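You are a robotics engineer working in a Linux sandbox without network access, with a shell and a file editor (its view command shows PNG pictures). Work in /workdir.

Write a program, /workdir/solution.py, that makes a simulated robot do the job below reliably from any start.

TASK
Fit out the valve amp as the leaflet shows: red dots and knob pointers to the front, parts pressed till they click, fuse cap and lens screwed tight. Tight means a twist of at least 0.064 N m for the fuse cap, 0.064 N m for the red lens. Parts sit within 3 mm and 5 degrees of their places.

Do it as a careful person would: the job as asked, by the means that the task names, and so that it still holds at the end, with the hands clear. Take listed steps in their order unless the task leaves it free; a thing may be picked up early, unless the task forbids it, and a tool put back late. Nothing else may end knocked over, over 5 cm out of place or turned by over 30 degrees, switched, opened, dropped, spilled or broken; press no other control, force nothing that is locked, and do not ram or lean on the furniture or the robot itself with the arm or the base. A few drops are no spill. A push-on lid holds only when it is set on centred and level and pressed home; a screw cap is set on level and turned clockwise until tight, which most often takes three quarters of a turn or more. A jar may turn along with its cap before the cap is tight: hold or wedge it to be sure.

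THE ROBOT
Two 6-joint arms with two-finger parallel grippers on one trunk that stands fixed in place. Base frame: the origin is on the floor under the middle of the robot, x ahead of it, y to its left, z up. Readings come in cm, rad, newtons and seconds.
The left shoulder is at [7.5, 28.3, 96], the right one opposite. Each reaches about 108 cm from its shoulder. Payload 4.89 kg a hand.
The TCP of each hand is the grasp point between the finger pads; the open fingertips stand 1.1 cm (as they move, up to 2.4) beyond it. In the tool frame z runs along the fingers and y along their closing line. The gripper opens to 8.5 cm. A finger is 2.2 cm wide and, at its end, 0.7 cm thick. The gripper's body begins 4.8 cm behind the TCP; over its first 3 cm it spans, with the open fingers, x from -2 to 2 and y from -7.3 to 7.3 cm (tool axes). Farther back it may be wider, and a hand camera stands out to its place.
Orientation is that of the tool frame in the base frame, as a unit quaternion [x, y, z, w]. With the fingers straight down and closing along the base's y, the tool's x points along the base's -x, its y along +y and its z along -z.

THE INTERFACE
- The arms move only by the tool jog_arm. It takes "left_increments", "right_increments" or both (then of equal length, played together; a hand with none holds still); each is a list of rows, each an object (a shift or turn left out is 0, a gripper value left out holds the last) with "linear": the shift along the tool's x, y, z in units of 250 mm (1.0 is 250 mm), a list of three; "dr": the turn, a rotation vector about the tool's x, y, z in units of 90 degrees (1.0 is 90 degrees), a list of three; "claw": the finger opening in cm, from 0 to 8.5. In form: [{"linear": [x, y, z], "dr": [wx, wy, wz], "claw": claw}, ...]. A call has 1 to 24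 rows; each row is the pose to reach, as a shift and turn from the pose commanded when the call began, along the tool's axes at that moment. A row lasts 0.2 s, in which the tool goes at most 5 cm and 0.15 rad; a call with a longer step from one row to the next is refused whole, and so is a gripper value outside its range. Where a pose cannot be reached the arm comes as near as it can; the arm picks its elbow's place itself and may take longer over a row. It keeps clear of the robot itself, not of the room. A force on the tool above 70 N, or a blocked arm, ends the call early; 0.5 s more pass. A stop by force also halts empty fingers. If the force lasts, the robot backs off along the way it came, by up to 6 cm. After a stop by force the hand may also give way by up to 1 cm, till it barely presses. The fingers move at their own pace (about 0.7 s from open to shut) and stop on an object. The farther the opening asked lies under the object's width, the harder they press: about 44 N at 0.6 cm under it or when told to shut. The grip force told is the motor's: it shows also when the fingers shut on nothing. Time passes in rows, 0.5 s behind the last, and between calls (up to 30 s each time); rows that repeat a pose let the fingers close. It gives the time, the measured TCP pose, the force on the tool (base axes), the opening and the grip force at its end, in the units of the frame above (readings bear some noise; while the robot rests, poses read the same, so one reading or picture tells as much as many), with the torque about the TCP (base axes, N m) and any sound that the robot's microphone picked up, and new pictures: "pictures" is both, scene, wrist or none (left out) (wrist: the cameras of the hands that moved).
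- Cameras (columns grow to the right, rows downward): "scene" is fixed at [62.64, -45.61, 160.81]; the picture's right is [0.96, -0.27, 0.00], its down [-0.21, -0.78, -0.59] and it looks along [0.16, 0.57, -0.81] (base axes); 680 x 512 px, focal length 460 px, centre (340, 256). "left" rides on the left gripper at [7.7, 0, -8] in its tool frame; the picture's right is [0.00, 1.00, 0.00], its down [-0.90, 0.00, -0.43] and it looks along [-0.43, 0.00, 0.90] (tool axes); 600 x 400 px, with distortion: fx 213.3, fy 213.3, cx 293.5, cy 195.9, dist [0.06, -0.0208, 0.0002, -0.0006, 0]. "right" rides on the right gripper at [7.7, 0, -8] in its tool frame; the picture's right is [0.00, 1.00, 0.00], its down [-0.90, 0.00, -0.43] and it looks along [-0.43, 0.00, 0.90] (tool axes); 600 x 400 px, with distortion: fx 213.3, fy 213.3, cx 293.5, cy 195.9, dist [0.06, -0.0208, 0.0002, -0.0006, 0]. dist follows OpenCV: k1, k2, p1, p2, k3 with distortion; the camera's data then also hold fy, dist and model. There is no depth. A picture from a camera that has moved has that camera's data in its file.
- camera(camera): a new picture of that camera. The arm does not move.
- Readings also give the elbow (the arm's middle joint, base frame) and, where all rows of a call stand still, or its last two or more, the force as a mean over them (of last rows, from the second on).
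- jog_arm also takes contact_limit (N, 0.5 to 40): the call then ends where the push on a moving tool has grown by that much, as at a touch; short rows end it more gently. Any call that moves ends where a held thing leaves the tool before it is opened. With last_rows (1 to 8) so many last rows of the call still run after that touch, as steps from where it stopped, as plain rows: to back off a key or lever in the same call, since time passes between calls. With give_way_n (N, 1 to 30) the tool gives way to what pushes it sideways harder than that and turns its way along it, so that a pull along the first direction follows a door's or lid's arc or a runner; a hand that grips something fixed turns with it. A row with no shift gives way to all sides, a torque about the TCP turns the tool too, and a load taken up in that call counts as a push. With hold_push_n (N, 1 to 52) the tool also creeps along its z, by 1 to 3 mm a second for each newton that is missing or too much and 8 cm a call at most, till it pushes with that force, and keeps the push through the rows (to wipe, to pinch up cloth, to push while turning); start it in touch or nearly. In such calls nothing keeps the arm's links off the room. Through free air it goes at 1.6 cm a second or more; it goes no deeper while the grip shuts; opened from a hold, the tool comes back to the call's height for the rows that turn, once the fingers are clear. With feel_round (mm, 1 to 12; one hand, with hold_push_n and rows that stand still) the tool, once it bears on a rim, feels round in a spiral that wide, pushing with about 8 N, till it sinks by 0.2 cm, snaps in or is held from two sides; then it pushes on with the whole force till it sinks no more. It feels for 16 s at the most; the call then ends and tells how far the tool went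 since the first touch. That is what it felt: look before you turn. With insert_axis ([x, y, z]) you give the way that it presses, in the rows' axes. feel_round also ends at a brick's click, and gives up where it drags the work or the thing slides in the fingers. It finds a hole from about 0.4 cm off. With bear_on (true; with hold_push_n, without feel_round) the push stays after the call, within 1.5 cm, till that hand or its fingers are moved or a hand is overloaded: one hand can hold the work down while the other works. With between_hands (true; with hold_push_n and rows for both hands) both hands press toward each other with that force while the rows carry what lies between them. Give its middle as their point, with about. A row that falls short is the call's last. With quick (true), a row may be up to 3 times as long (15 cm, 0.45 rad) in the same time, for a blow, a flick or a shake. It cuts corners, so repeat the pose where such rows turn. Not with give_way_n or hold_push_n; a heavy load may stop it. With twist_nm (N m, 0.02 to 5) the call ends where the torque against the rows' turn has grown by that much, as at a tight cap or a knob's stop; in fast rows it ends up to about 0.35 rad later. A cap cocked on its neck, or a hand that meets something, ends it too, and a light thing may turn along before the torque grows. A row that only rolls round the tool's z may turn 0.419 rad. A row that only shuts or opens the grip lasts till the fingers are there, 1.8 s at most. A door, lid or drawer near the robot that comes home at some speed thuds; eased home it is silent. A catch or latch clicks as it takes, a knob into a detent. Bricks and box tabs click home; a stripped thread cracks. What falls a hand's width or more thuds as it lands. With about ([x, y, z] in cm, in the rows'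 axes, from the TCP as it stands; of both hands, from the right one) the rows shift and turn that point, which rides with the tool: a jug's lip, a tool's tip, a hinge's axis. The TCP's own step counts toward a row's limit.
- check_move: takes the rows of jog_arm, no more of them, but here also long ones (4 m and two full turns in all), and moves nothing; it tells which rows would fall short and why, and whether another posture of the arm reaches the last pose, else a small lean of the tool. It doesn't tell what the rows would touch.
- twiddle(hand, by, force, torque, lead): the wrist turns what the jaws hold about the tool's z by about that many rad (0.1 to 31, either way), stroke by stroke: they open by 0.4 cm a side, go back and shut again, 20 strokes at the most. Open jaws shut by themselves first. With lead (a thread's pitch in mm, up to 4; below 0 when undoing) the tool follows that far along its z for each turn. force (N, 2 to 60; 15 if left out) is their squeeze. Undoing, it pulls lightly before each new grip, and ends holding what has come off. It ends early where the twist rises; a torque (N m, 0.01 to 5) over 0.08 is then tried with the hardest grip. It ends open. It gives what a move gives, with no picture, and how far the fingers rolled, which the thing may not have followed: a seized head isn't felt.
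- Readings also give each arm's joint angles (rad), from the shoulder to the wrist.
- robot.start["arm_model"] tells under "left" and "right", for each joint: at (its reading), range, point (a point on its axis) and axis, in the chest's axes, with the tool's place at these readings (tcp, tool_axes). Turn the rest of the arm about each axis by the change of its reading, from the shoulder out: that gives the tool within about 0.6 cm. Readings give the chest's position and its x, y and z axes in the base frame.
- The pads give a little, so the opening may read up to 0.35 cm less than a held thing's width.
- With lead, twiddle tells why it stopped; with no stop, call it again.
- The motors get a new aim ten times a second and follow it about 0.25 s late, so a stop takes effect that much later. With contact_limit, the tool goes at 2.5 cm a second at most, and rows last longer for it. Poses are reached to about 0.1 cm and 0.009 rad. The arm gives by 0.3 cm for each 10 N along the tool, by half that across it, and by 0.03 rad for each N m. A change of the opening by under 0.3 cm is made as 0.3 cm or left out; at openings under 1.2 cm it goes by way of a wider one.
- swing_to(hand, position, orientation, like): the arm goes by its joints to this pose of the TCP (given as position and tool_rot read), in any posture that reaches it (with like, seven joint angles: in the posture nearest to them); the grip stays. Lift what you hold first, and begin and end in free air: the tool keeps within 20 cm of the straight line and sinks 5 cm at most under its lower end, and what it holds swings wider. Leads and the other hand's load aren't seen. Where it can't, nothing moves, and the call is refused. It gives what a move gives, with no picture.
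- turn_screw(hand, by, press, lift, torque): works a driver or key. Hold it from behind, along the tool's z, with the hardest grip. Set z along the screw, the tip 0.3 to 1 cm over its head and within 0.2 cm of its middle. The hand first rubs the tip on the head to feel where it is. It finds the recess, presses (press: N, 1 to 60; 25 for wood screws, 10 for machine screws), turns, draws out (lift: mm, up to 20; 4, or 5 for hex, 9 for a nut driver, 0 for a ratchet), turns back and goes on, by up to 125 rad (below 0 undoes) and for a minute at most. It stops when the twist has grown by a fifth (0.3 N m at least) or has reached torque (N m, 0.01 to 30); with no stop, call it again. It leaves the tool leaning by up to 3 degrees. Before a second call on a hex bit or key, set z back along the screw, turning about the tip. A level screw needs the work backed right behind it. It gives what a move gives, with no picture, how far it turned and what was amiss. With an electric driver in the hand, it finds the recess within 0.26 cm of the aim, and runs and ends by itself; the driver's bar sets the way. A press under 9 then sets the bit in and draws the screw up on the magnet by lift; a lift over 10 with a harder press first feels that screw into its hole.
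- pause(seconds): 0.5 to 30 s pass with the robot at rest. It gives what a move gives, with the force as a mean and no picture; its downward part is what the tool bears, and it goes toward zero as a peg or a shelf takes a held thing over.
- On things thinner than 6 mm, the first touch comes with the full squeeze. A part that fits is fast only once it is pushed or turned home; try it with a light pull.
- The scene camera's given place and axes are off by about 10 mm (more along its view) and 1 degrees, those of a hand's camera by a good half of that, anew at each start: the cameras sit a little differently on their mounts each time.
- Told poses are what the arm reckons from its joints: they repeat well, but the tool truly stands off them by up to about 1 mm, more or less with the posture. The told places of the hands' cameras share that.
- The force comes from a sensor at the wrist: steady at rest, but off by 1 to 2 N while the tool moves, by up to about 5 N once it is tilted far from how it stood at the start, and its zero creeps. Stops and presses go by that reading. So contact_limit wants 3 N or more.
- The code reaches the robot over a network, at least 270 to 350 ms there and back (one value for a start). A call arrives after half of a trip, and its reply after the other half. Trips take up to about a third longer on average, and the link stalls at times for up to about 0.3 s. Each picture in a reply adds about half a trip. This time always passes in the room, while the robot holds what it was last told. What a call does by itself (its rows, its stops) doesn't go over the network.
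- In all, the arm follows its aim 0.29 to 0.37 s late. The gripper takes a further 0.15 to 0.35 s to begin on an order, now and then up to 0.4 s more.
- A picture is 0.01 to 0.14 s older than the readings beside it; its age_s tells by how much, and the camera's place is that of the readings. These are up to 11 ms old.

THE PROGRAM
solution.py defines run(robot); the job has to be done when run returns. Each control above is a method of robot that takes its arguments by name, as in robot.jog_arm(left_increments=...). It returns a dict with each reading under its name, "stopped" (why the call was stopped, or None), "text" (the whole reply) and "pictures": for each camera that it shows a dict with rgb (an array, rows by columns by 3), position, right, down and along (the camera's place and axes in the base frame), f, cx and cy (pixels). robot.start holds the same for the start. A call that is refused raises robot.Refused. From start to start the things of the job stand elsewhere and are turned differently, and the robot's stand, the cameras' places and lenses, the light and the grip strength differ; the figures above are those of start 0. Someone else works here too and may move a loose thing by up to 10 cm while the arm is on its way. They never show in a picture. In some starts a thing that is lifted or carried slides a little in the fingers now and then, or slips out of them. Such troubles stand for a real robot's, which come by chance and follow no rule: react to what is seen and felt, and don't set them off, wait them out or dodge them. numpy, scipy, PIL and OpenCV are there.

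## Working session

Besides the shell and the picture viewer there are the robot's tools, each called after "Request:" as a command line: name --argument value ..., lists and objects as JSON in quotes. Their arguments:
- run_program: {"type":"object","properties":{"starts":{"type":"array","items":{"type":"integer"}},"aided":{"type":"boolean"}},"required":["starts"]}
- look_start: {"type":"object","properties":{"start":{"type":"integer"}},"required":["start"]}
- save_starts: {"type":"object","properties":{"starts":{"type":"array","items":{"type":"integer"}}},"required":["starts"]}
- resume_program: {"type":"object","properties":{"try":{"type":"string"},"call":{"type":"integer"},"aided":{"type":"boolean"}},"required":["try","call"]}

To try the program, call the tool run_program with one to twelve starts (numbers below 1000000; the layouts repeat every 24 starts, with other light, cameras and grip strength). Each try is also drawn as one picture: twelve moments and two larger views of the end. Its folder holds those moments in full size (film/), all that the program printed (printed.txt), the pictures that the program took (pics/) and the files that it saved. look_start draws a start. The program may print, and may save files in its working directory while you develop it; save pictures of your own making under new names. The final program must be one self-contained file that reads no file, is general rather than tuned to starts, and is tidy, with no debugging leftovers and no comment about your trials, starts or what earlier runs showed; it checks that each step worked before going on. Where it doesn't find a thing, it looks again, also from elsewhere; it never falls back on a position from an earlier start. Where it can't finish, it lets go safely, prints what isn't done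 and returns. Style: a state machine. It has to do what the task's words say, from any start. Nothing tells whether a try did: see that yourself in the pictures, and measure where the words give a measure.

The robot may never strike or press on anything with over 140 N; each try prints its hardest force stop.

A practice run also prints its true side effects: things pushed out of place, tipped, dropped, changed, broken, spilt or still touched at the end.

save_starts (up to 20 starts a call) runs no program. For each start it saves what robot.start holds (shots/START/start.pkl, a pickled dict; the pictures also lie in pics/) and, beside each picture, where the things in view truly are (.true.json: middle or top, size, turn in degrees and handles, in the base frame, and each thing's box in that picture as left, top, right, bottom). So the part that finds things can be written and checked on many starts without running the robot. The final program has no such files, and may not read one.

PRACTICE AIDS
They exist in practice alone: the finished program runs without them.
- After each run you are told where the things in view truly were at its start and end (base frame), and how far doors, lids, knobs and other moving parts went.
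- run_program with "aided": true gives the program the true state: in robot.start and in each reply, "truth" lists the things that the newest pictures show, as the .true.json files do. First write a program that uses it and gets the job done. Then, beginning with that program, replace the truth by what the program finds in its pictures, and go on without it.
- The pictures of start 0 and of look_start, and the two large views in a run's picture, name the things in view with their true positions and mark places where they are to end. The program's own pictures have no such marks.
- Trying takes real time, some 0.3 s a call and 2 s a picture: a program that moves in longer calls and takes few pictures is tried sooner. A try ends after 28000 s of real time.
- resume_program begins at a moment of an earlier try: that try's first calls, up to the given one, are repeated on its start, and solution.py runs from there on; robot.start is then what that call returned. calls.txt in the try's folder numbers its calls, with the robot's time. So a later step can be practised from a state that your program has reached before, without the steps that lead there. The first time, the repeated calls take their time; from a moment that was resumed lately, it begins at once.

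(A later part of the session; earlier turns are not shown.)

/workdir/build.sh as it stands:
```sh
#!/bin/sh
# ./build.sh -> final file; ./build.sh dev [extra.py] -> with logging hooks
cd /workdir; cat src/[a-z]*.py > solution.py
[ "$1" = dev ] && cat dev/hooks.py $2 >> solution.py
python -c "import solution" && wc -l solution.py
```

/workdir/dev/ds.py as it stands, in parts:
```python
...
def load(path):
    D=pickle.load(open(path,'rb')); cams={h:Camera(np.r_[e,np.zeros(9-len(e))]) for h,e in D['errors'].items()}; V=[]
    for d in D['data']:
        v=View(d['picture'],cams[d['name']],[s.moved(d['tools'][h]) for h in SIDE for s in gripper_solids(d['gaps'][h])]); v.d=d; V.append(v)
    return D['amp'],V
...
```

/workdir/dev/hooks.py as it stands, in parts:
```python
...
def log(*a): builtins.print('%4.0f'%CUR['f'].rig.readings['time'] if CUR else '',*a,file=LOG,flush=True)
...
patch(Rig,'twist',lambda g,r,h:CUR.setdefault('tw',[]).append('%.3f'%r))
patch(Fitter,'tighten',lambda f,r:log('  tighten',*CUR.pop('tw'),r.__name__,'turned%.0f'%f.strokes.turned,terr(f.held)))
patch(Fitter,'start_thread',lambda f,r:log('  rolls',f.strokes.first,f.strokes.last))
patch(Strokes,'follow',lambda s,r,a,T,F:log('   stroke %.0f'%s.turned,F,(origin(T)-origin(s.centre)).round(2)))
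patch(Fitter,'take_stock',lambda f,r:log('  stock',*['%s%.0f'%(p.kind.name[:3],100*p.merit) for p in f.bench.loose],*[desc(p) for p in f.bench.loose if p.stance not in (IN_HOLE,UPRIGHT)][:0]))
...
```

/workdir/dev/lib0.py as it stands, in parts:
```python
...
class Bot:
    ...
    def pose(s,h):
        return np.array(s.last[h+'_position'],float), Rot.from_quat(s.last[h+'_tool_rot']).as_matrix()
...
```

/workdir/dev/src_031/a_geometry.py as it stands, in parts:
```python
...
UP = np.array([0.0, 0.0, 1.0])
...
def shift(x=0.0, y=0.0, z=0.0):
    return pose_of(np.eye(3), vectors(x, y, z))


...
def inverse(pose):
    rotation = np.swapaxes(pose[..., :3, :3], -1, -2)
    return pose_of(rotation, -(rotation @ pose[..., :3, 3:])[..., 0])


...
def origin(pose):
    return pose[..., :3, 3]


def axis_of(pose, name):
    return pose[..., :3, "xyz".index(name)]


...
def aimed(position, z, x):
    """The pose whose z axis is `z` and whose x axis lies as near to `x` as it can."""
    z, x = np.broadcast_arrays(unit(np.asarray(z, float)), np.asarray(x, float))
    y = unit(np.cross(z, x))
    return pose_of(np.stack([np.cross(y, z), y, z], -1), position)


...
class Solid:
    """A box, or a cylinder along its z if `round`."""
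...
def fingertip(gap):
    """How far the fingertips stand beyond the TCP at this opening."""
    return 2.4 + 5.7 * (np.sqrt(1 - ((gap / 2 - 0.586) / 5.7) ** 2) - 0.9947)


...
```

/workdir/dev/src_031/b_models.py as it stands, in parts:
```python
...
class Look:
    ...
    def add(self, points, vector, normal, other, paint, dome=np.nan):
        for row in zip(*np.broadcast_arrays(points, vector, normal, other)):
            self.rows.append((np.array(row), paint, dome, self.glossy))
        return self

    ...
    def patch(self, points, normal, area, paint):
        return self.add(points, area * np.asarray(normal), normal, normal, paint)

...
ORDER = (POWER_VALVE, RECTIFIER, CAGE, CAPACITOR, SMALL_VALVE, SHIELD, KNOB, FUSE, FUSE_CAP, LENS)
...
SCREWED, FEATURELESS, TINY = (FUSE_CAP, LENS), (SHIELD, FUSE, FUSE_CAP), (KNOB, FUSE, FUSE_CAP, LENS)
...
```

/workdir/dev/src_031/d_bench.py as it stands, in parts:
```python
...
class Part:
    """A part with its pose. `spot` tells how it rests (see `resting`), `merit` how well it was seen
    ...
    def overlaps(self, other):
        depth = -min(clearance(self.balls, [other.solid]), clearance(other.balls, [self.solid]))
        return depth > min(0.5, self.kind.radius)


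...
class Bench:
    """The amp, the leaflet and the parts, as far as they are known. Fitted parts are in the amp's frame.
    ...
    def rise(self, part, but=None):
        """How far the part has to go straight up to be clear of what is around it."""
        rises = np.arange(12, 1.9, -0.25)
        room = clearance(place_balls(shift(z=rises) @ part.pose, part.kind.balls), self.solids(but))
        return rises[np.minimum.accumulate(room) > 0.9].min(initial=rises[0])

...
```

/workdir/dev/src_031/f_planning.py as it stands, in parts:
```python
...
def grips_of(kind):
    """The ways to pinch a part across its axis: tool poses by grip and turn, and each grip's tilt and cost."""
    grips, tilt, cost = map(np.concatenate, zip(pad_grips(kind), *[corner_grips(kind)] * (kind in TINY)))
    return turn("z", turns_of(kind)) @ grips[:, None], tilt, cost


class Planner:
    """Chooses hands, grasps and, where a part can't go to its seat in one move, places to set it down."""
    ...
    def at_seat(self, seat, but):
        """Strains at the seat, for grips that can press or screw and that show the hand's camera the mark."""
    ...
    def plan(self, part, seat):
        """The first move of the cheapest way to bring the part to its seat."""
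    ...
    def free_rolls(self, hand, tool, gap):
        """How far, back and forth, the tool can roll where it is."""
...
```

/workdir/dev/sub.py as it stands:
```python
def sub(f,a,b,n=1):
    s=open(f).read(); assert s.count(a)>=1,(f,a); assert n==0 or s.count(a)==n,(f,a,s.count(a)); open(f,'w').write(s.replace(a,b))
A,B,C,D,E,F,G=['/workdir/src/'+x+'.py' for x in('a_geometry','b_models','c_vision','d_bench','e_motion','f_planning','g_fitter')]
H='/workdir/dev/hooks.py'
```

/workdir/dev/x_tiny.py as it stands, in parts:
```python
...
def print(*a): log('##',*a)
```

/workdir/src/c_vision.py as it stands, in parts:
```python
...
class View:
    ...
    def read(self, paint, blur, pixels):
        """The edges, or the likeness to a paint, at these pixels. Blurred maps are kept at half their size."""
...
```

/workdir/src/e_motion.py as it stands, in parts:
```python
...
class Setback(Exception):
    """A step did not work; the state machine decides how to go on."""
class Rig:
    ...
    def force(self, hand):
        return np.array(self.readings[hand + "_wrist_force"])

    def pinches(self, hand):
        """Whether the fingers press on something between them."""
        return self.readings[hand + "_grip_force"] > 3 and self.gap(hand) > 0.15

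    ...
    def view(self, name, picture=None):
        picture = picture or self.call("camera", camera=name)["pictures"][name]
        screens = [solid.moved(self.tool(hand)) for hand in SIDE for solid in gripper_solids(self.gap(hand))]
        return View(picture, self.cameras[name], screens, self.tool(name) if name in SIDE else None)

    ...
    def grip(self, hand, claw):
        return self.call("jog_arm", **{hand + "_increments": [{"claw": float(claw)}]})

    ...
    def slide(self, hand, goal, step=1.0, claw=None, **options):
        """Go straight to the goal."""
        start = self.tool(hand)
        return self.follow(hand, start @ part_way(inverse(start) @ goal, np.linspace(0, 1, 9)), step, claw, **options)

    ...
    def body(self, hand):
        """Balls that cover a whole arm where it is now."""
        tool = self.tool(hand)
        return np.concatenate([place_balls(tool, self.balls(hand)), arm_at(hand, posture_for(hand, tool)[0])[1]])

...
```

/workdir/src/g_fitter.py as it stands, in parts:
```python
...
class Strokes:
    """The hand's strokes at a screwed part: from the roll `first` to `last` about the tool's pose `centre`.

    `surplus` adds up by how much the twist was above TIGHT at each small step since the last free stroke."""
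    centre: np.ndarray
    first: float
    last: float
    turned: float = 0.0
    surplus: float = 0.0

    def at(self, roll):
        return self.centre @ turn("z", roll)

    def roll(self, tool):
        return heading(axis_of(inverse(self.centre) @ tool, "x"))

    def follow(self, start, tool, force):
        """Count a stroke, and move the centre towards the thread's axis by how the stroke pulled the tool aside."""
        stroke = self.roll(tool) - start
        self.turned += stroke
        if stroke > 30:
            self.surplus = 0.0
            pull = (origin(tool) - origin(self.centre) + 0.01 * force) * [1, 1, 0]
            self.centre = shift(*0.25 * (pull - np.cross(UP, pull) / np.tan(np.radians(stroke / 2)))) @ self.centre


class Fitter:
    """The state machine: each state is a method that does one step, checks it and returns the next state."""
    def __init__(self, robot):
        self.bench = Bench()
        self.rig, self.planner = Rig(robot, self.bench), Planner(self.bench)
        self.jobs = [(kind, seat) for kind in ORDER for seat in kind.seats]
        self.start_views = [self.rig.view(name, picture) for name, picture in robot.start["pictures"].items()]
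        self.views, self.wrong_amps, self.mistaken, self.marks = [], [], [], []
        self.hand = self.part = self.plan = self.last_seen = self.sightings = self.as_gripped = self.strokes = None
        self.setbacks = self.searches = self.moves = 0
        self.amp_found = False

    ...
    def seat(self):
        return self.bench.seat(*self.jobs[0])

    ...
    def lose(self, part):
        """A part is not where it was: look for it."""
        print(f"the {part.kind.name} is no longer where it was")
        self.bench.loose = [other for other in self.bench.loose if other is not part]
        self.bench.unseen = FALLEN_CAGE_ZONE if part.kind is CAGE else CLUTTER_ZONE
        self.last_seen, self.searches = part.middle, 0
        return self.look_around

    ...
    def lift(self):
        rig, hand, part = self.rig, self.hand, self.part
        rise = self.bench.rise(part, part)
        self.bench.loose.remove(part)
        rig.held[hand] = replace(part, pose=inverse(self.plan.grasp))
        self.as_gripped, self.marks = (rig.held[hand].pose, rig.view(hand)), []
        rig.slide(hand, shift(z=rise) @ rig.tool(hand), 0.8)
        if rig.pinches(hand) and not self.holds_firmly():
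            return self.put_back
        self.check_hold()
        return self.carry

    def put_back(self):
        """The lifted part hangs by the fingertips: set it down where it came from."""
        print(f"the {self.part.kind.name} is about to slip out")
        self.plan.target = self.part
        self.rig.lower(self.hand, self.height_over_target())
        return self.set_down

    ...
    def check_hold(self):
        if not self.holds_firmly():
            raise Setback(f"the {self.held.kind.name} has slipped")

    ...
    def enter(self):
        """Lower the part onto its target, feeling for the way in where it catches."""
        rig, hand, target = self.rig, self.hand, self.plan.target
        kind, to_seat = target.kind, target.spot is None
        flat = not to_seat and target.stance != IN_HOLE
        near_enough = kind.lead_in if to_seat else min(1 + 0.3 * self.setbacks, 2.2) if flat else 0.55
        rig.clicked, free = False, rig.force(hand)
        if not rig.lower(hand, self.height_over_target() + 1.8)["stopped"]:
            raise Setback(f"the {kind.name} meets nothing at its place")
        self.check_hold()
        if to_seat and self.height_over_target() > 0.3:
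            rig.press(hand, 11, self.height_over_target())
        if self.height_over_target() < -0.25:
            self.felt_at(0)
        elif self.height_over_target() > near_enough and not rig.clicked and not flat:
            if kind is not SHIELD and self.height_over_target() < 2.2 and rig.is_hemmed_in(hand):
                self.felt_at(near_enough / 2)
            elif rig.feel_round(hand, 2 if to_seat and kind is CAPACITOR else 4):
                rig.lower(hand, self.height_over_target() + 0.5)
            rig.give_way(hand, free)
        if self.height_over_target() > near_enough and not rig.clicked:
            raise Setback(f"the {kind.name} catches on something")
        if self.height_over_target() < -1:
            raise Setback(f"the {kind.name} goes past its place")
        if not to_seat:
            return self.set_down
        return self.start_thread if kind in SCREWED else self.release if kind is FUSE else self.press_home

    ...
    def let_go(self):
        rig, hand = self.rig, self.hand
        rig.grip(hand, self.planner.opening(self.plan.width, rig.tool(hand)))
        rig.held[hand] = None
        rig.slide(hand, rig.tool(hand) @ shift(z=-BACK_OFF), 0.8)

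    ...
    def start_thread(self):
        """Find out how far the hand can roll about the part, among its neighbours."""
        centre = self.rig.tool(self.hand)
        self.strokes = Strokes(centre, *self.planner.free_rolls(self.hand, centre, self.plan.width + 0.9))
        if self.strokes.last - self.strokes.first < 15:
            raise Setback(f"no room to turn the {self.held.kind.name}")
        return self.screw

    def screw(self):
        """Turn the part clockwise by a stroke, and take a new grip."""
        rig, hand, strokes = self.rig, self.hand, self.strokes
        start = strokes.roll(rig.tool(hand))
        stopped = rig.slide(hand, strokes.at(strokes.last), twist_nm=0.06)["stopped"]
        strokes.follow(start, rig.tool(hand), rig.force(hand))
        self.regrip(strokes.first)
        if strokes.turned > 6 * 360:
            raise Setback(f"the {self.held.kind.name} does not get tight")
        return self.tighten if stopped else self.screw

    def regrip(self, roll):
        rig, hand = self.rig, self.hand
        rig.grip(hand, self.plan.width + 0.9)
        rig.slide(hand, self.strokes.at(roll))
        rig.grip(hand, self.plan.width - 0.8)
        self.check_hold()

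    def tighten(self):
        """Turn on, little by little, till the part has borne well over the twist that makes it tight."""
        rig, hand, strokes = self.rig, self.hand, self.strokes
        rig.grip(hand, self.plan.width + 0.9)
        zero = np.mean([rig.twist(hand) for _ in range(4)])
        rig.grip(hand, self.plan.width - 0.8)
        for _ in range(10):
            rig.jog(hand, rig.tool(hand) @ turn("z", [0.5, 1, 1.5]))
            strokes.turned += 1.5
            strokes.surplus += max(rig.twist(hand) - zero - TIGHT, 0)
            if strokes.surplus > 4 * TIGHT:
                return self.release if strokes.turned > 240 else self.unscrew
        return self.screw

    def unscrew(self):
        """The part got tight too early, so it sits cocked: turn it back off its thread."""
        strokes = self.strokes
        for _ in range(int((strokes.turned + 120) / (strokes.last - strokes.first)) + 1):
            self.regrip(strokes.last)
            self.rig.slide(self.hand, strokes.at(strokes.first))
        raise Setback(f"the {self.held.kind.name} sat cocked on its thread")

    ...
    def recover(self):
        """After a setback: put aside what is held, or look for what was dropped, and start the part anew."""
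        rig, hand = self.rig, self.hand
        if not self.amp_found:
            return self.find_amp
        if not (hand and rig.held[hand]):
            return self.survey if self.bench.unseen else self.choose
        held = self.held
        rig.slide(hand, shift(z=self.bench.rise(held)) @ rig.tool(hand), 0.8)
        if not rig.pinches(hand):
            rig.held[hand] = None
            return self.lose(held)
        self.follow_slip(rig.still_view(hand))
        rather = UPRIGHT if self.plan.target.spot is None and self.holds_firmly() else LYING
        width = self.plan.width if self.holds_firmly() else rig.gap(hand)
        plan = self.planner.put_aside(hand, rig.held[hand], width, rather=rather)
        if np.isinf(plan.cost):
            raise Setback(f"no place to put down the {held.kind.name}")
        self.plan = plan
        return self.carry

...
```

```bash
cd /workdir && grep -h -A1 "rolls" runs/03[0-2]_*/log.txt | grep "stroke" | awk '{print $3}' | sort -n | tr '\n' ' '; echo; grep -n "def aimed" -A10 src/a_geometry.py; grep -n "def overlaps" -B1 -A6 src/*.py; grep -n "def seat" -A8 src/d_bench.py; grep -n "def rise" -A12 src/d_bench.py; cat dev/ds.py | head -60
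```

```text
6 6 9 9 15 15 24 24 24 24 28 30 30 38 39 39 39 39 39 39 39 39 41 41 41 42 42 42 43 43 43 43 43 54 54 54 55 69 69 69 70 83 83 83 83 83 
99:def aimed(position, z, x):
100-    """The pose whose z axis is `z` and whose x axis lies as near to `x` as it can."""
101-    z, x = np.broadcast_arrays(unit(np.asarray(z, float)), np.asarray(x, float))
102-    y = unit(np.cross(z, x))
103-    return pose_of(np.stack([np.cross(y, z), y, z], -1), position)
104-
105-
106-def grid(*ranges):
107-    """All combinations of the ranges' values, as one flat array for each range."""
108-    return [a.ravel() for a in np.meshgrid(*[np.asarray(r, float) for r in ranges], indexing="ij")]
109-
src/d_bench.py-38-
src/d_bench.py:39:    def overlaps(self, other):
src/d_bench.py-40-        depth = -min(clearance(self.balls, [other.solid]), clearance(other.balls, [self.solid]))
src/d_bench.py-41-        return depth > min(0.5, self.kind.radius)
src/d_bench.py-42-
src/d_bench.py-43-
src/d_bench.py-44-@lru_cache(None)
src/d_bench.py-45-def rest_map(radius, rolling):
104:def seat_spots(kind, seat):
105-    """A part that has dropped into its seat stands or leans there."""
106-    yaw, pitch = np.c_[grid(range(0, 360, 45), (12, 36)), (180, 0)]
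107-    x, y, _ = (seat + 0.3 * kind.height * np.sin(np.radians(pitch))[:, None] * outward(yaw)).T
108-    return vectors(x, y, yaw, IN_HOLE, 0.3, pitch)
109-
110-
111-class Bench:
112-    """The amp, the leaflet and the parts, as far as they are known. Fitted parts are in the amp's frame.
--
159:    def seat(self, kind, place_on_amp):
160-        """The part as it is to sit, with its mark to the front."""
161-        return Part(kind, self.amp @ shift(*place_on_amp) @ turn("z", 90 if kind is CAGE else 180))
162-
163-    def rise(self, part, but=None):
164-        """How far the part has to go straight up to be clear of what is around it."""
165-        rises = np.arange(12, 1.9, -0.25)
166-        room = clearance(place_balls(shift(z=rises) @ part.pose, part.kind.balls), self.solids(but))
167-        return rises[np.minimum.accumulate(room) > 0.9].min(initial=rises[0])
163:    def rise(self, part, but=None):
164-        """How far the part has to go straight up to be clear of what is around it."""
165-        rises = np.arange(12, 1.9, -0.25)
166-        room = clearance(place_balls(shift(z=rises) @ part.pose, part.kind.balls), self.solids(but))
167-        return rises[np.minimum.accumulate(room) > 0.9].min(initial=rises[0])
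168-
169-    def stands(self, kind, stance, but=None):
170-        """Free places where a part can be set down, the roomiest first. It is never laid where it could roll off."""
171-        others = [part.solid for part in self.loose if part is not but]
172-        if stance == UPRIGHT and kind.holes:
173-            holes = self.parts_at(kind, hole_spots(kind.holes))
174-            return [part for part in holes if clearance(part.balls, others) > 0.4]
175-        headings = (0, 90) if stance == LYING or kind is CAGE else (180,)
import glob,pickle,sys,time,re
for f in sorted(glob.glob('/workdir/src/[a-g]*.py')): exec(compile(open(f).read(),f,'exec'))
def load(path):
    D=pickle.load(open(path,'rb')); cams={h:Camera(np.r_[e,np.zeros(9-len(e))]) for h,e in D['errors'].items()}; V=[]
    for d in D['data']:
        v=View(d['picture'],cams[d['name']],[s.moved(d['tools'][h]) for h in SIDE for s in gripper_solids(d['gaps'][h])]); v.d=d; V.append(v)
    return D['amp'],V
def sheet(ims,cols,out='v/a.png'):
    H=max(i.shape[0] for i in ims);W=max(i.shape[1] for i in ims)
    ims=[np.pad(i,((0,H-i.shape[0]),(0,W-i.shape[1]),(0,0))) for i in ims]
    while len(ims)%cols: ims.append(np.zeros_like(ims[0]))
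    cv2.imwrite(out,np.vstack([np.hstack(ims[i:i+cols]) for i in range(0,len(ims),cols)])[:,:,::-1])
SETS=[f'/workdir/runs/012_start{s}/survey.pkl' for s in (25,7,8,10,12,13,14,40,41,18,20,22)]
def oldview(n,R='runs/005_start0/'):
    d=pickle.load(open(R+n+'.pkl','rb')); c=pickle.load(open('dev/cal0.pkl','rb'))[0]['L' if d['hand']=='left' else 'R']
    v=View(d,Camera(c)); v.d=d; return v
def rect(v,T,w,z0,z1,res=.025,r=0):
    a=axis_of(T,'z'); F=aimed(origin(T),a,v.eye-origin(T))
    U,Z=np.meshgrid(np.arange(-w,w,res),np.arange(z1,z0,-res))
    X=np.sqrt(np.maximum(r*r-U*U,0))
    return sample(v.rgb,v.project(place(F,vectors(X,U,Z).reshape(-1,3)).reshape(U.shape+(3,))),cv2.INTER_CUBIC)
def ticks(im,w,z0,z1,res=.025):
    im=np.ascontiguousarray((255*(im/255.)**.7).astype(np.uint8))
    for z in np.arange(np.ceil(z0),z1,.5):
        r=int(round((z1-z)/res)); im[r:r+1,:6]=(255,255,0); im[r:r+1,::10]=(255,255,0)
        if z%1==0: cv2.putText(im,str(int(z)),(7,r+4),0,.35,(255,255,0))
    for a in np.arange(-2,2.1,.5):
        c=int(round((a+w)/res)); 
        if 0<=c<im.shape[1]: im[::10,c]=(0,255,255)
    return im
KINDS={'black power valve':POWER_VALVE,'brown rectifier valve':RECTIFIER,'can capacitor':CAPACITOR,'small valve':SMALL_VALVE,'valve shield':SHIELD,'cream knob':KNOB,'mains fuse':FUSE,'fuse cap':FUSE_CAP,'red lens':LENS}
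def statics(amp): return [s.moved(amp) for s in AMP_SOLIDS+TRAY_SOLIDS]
def loadg(f):
    amp,V=load(f)
    for h in SIDE:
        W=[v for v in V[:19] if v.d['name']==h]; W[0].camera.grey=tray_grey(W,amp,statics(amp))
    return amp,V
def truths(V):
    T={}
    for v in V:
        for t in v.d['truth'] or []: T.setdefault((t['name'],tuple(t['centre'])),t)
    return list(T.values())
def draw(im,v,kind,pose,col=(0,255,0),M=None):
    p,s,f,pa=kind.samples(pose[None],v.eye); e=(pa=='edge')&f[0]
    a=v.project(p[0,e]-.3*s[0,e]); b=v.project(p[0,e]+.3*s[0,e])
    if M is not None: a=a@M[:,:2].T+M[:,2]; b=b@M[:,:2].T+M[:,2]
    for x,y in zip(a,b): cv2.line(im,tuple((x*8).astype(int)),tuple((y*8).astype(int)),col,1,cv2.LINE_AA,3)
def zoom(v,p,r,n=190,parts=(),text=''):
    c=v.project(np.array([p],float))[0]; k=213*r/length(p-v.eye); z=n/2/k
    M=np.array([[-z,0,n/2+z*c[0]],[0,-z,n/2+z*c[1]]]); im=cv2.warpAffine(v.rgb,M,(n,n),flags=cv2.INTER_CUBIC)
    for q in parts: draw(im,v,q.kind,q.pose,M=M)
    cv2.putText(im,text,(2,12),0,.42,(255,255,0)); return im
KINDS['cage']=KINDS['valve guard']=CAGE
def scene(f):
    amp,V=loadg(f); l,o=pickle.load(open('/workdir/dev/gt.pkl','rb'))[f]; b=Bench(); b.amp=amp; b.leaflet=Solid(*l)
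    b.loose=[Part(KINDS[n],P,spot_of(KINDS[n],inverse(amp)@P,t),m) for n,P,m,t,c in o if m>.25]
    for p,x in zip(b.loose,[x for x in o if x[2]>.25]): p.true=x[4]
    return b,V

def spot_of(kind,P,t):
```

```bash
cd /workdir && cat > /tmp/e1.py <<'EOF'
exec(open('dev/sub.py').read())
sub(G,'''        self.as_gripped, self.marks = (rig.held[hand].pose, rig.view(hand)), []
        rig.slide(hand, shift(z=rise) @ rig.tool(hand), 0.8)
''','''        self.as_gripped, self.marks = (rig.held[hand].pose, rig.view(hand)), []
        if self.is_on_thread():
            return self.start_thread
        rig.slide(hand, shift(z=rise) @ rig.tool(hand), 0.8)
''')
sub(G,'''    def put_back(self):
''','''    def is_on_thread(self):
        """Whether the held part is at its seat and resists a light pull. If it is loose, its turns are counted anew."""
        rig, hand = self.rig, self.hand
        if not rig.pinches(hand):
            return False
        if self.held.kind in SCREWED and self.held.overlaps(self.seat):
            if rig.slide(hand, shift(z=1.2) @ rig.tool(hand), 0.3, contact_limit=6)["stopped"]:
                self.check_hold()
                return True
        self.turned = 0.0
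        return False

    def put_back(self):
''')
sub(G,'''        """Find out how far the hand can roll about the part, among its neighbours."""
        centre = self.rig.tool(self.hand)
        self.strokes = Strokes(centre, *self.planner.free_rolls(self.hand, centre, self.plan.width + 0.9))
        if self.strokes.last - self.strokes.first < 15:
            raise Setback(f"no room to turn the {self.held.kind.name}")
        return self.screw
''','''        """Take a grip that is low enough for the whole thread, and rolled back as far as the neighbours allow."""
        held, width = self.held, self.plan.width
        height = self.seat.pose[2, 3] + 0.35 * held.kind.body[1] + fingertip(width)
        centre = aimed([*origin(held.pose)[:2], height], -UP, axis_of(self.rig.tool(self.hand), "x"))
        self.strokes = Strokes(centre, *self.planner.free_rolls(self.hand, centre, width + 0.9))
        if self.strokes.last - self.strokes.first < 15:
            raise Setback(f"no room to turn the {held.kind.name}")
        self.regrip(self.strokes.first)
        return self.screw
''')
sub(G,'''    turned: float = 0.0
''','')
sub(G,'''    def follow(self, start, tool, force):
        """Count a stroke, and move the centre towards the thread's axis by how the stroke pulled the tool aside."""
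        stroke = self.roll(tool) - start
        self.turned += stroke
        if stroke > 30:
''','''    def follow(self, stroke, tool, force):
        """Move the centre towards the thread's axis by how a stroke of so many degrees pulled the tool aside."""
        if stroke > 30:
''')
sub(G,'''        strokes.follow(start, rig.tool(hand), rig.force(hand))
        self.regrip(strokes.first)
        if strokes.turned > 6 * 360:
''','''        stroke = strokes.roll(rig.tool(hand)) - start
        self.turned += stroke
        strokes.follow(stroke, rig.tool(hand), rig.force(hand))
        self.regrip(strokes.first)
        if self.turned > (6 + self.setbacks) * 360:
''')
sub(G,"            strokes.turned += 1.5\n","            self.turned += 1.5\n")
sub(G,"self.release if strokes.turned > 240","self.release if self.turned > 240")
sub(G,'''        for _ in range(int((strokes.turned + 120) / (strokes.last - strokes.first)) + 1):
            self.regrip(strokes.last)
            self.rig.slide(self.hand, strokes.at(strokes.first))
''','''        for _ in range(int((self.turned + 120) / (strokes.last - strokes.first)) + 1):
            self.regrip(strokes.last)
            self.rig.slide(self.hand, strokes.at(strokes.first))
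        self.turned = 0.0
''')
sub(G,"        self.setbacks = self.searches = self.moves = 0\n","        self.setbacks = self.searches = self.moves = self.turned = 0\n")
sub(G,'''        held = self.held
        rig.slide(hand, shift(z=self.bench.rise(held)) @ rig.tool(hand), 0.8)
''','''        if self.is_on_thread():
            return self.start_thread
        held = self.held
        rig.slide(hand, shift(z=self.bench.rise(held)) @ rig.tool(hand), 0.8)
''')
sub(H,"'turned%.0f'%f.strokes.turned","'turned%.0f'%f.turned")
sub(H,"log('   stroke %.0f'%s.turned","log('   stroke %.0f'%CUR['f'].turned")
EOF
python /tmp/e1.py
cat > /tmp/t1.py <<'EOF'
exec(open('dev/ds.py').read())
for f in sorted(glob.glob('runs/03[0-2]_*/shots.pkl')):
    D=pickle.load(open(f,'rb')); b=Bench(); b.amp=D['amp']; b.unseen=None
    if D['leaflet']: b.leaflet=Solid(*D['leaflet'])
    P=Planner(b); out=[]
    jobs=[(k,s) for k in ORDER for s in k.seats]
    for n in (17,18):
        b.fitted=[Part(k,inverse(b.amp)@b.seat(k,s).pose) for k,s in jobs[:n]]
        k,s=jobs[n]; seat=b.seat(k,s); c=P.at_seat(seat,None)
        for hi,h in enumerate(P.hands):
            R=[]
            for t in np.flatnonzero(np.isfinite(c[hi].min(0))):
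                tool=seat.pose@grips_of(k)[0][c[hi,:,t].argmin(),t]
                cen=aimed([*origin(seat.pose)[:2],seat.pose[2,3]+.35*k.body[1]+fingertip(k.width)],-UP,axis_of(tool,'x'))
                a,z=P.free_rolls(h,cen,k.width+.9); R.append(int(z-a))
            out.append('%s %s n%d %s-%s'%(k.name[:4],h[0],len(R),min(R,default=0),max(R,default=0)))
    print(f[5:17],out)
EOF
OMP_NUM_THREADS=1 python /tmp/t1.py
```

```text
030_start148 ['fuse l n15 9-100', 'fuse r n15 33-100', 'lens l n16 0-75', 'lens r n17 0-75']
030_start149 ['fuse l n15 15-100', 'fuse r n15 27-100', 'lens l n17 0-75', 'lens r n17 0-75']
030_start152 ['fuse l n14 12-100', 'fuse r n14 30-100', 'lens l n17 0-75', 'lens r n17 0-75']
030_start153 ['fuse l n14 12-100', 'fuse r n15 30-100', 'lens l n17 0-75', 'lens r n17 0-75']
030_start154 ['fuse l n15 9-100', 'fuse r n15 33-100', 'lens l n16 0-75', 'lens r n17 0-75']
030_start156 ['fuse l n15 9-100', 'fuse r n15 33-100', 'lens l n16 0-75', 'lens r n17 0-75']
030_start157 ['fuse l n15 9-100', 'fuse r n15 33-100', 'lens l n17 0-75', 'lens r n16 0-75']
030_start160 ['fuse l n0 0-0', 'fuse r n15 39-100', 'lens l n0 0-0', 'lens r n17 0-75']
031_start145 ['fuse l n15 15-100', 'fuse r n14 30-100', 'lens l n17 0-75', 'lens r n17 0-75']
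031_start155 ['fuse l n15 18-100', 'fuse r n15 21-100', 'lens l n17 0-75', 'lens r n17 0-75']
031_start158 ['fuse l n15 9-100', 'fuse r n15 33-100', 'lens l n17 0-75', 'lens r n16 0-75']
031_start159 ['fuse l n15 9-100', 'fuse r n15 33-100', 'lens l n16 0-75', 'lens r n17 0-75']
031_start162 ['fuse l n15 9-100', 'fuse r n15 33-100', 'lens l n16 0-75', 'lens r n17 0-75']
031_start163 ['fuse l n15 15-100', 'fuse r n15 33-100', 'lens l n17 0-75', 'lens r n17 0-75']
031_start164 ['fuse l n15 9-100', 'fuse r n15 33-100', 'lens l n16 0-75', 'lens r n17 0-75']
031_start165 ['fuse l n15 18-100', 'fuse r n15 27-100', 'lens l n17 0-75', 'lens r n17 0-75']
032_start155 ['fuse l n15 15-100', 'fuse r n15 27-100', 'lens l n17 0-75', 'lens r n17 0-75']
032_start161 ['fuse l n15 15-100', 'fuse r n15 33-100', 'lens l n17 0-75', 'lens r n17 0-75']
032_start166 ['fuse l n15 9-100', 'fuse r n15 33-100', 'lens l n16 0-75', 'lens r n17 0-75']
032_start167 ['fuse l n14 12-100', 'fuse r n14 30-100', 'lens l n17 0-75', 'lens r n17 0-75']
032_start168 ['fuse l n15 9-100', 'fuse r n15 33-100', 'lens l n17 0-75', 'lens r n16 0-75']
032_start170 ['fuse l n15 9-100', 'fuse r n15 33-100', 'lens l n16 0-75', 'lens r n17 0-75']
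032_start171 ['fuse l n15 6-100', 'fuse r n15 36-100', 'lens l n17 0-75', 'lens r n17 0-75']
032_start179 ['fuse l n15 15-100', 'fuse r n15 27-100', 'lens l n17 0-75', 'lens r n17 0-75']
```

```bash
cd /workdir && cat > /tmp/e2.py <<'EOF'
exec(open('dev/sub.py').read())
s=open(G).read()
a=s.index('    def is_on_thread(self):'); b=s.index('    def put_back(self):')
open(G,'w').write(s[:a]+'''    def is_on_thread(self):
        """Whether the held part is at its seat and resists a light pull."""
        rig, hand, held = self.rig, self.hand, self.held
        if not (held.kind in SCREWED and held.overlaps(self.seat)):
            return False
        return rig.slide(hand, shift(z=0.8) @ rig.tool(hand), 0.1, contact_limit=5)["stopped"] and rig.pinches(hand)

'''+s[b:])
sub(G,'''        if self.is_on_thread():
            return self.start_thread
        held = self.held
        rig.slide(hand, shift(z=self.bench.rise(held)) @ rig.tool(hand), 0.8)
''','''        held = self.held
        if self.is_on_thread():
            self.let_go()
            return self.lose(held)
        rig.slide(hand, shift(z=self.bench.rise(held)) @ rig.tool(hand), 0.8)
''')
sub(G,"        rig.clicked, free = False, rig.force(hand)\n","        rig.clicked, self.turned, free = False, 0, rig.force(hand)\n")
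sub(G,"        self.turned = 0.0\n        raise Setback","        self.turned = 0\n        raise Setback")
EOF
python /tmp/e2.py
cat > dev/x_slipoff.py <<'EOF'
def setup(f):
    f.jobs=f.jobs[-3:]
    mode=int(abs(f.rig.readings['left_position'][0])*100)%3; log('MODE',mode); builtins.print('MODE',mode)
    done=set(); real=Fitter.screw
    def screw(self):
        k=self.held.kind
        if k not in done and self.turned>(150,600,1000)[mode]:
            done.add(k); rig,h=self.rig,self.hand
            if mode!=1:
                rig.grip(h,self.plan.width+.9); rig.slide(h,shift(z=3)@rig.tool(h)); rig.grip(h,1.0)
            raise Setback('forced slip')
        return real(self)
    Fitter.screw=screw
patch(Fitter,'is_on_thread',lambda f,r:log('  on thread',r))
EOF
./build.sh dev dev/x_slipoff.py
```

```text
2467 solution.py
```

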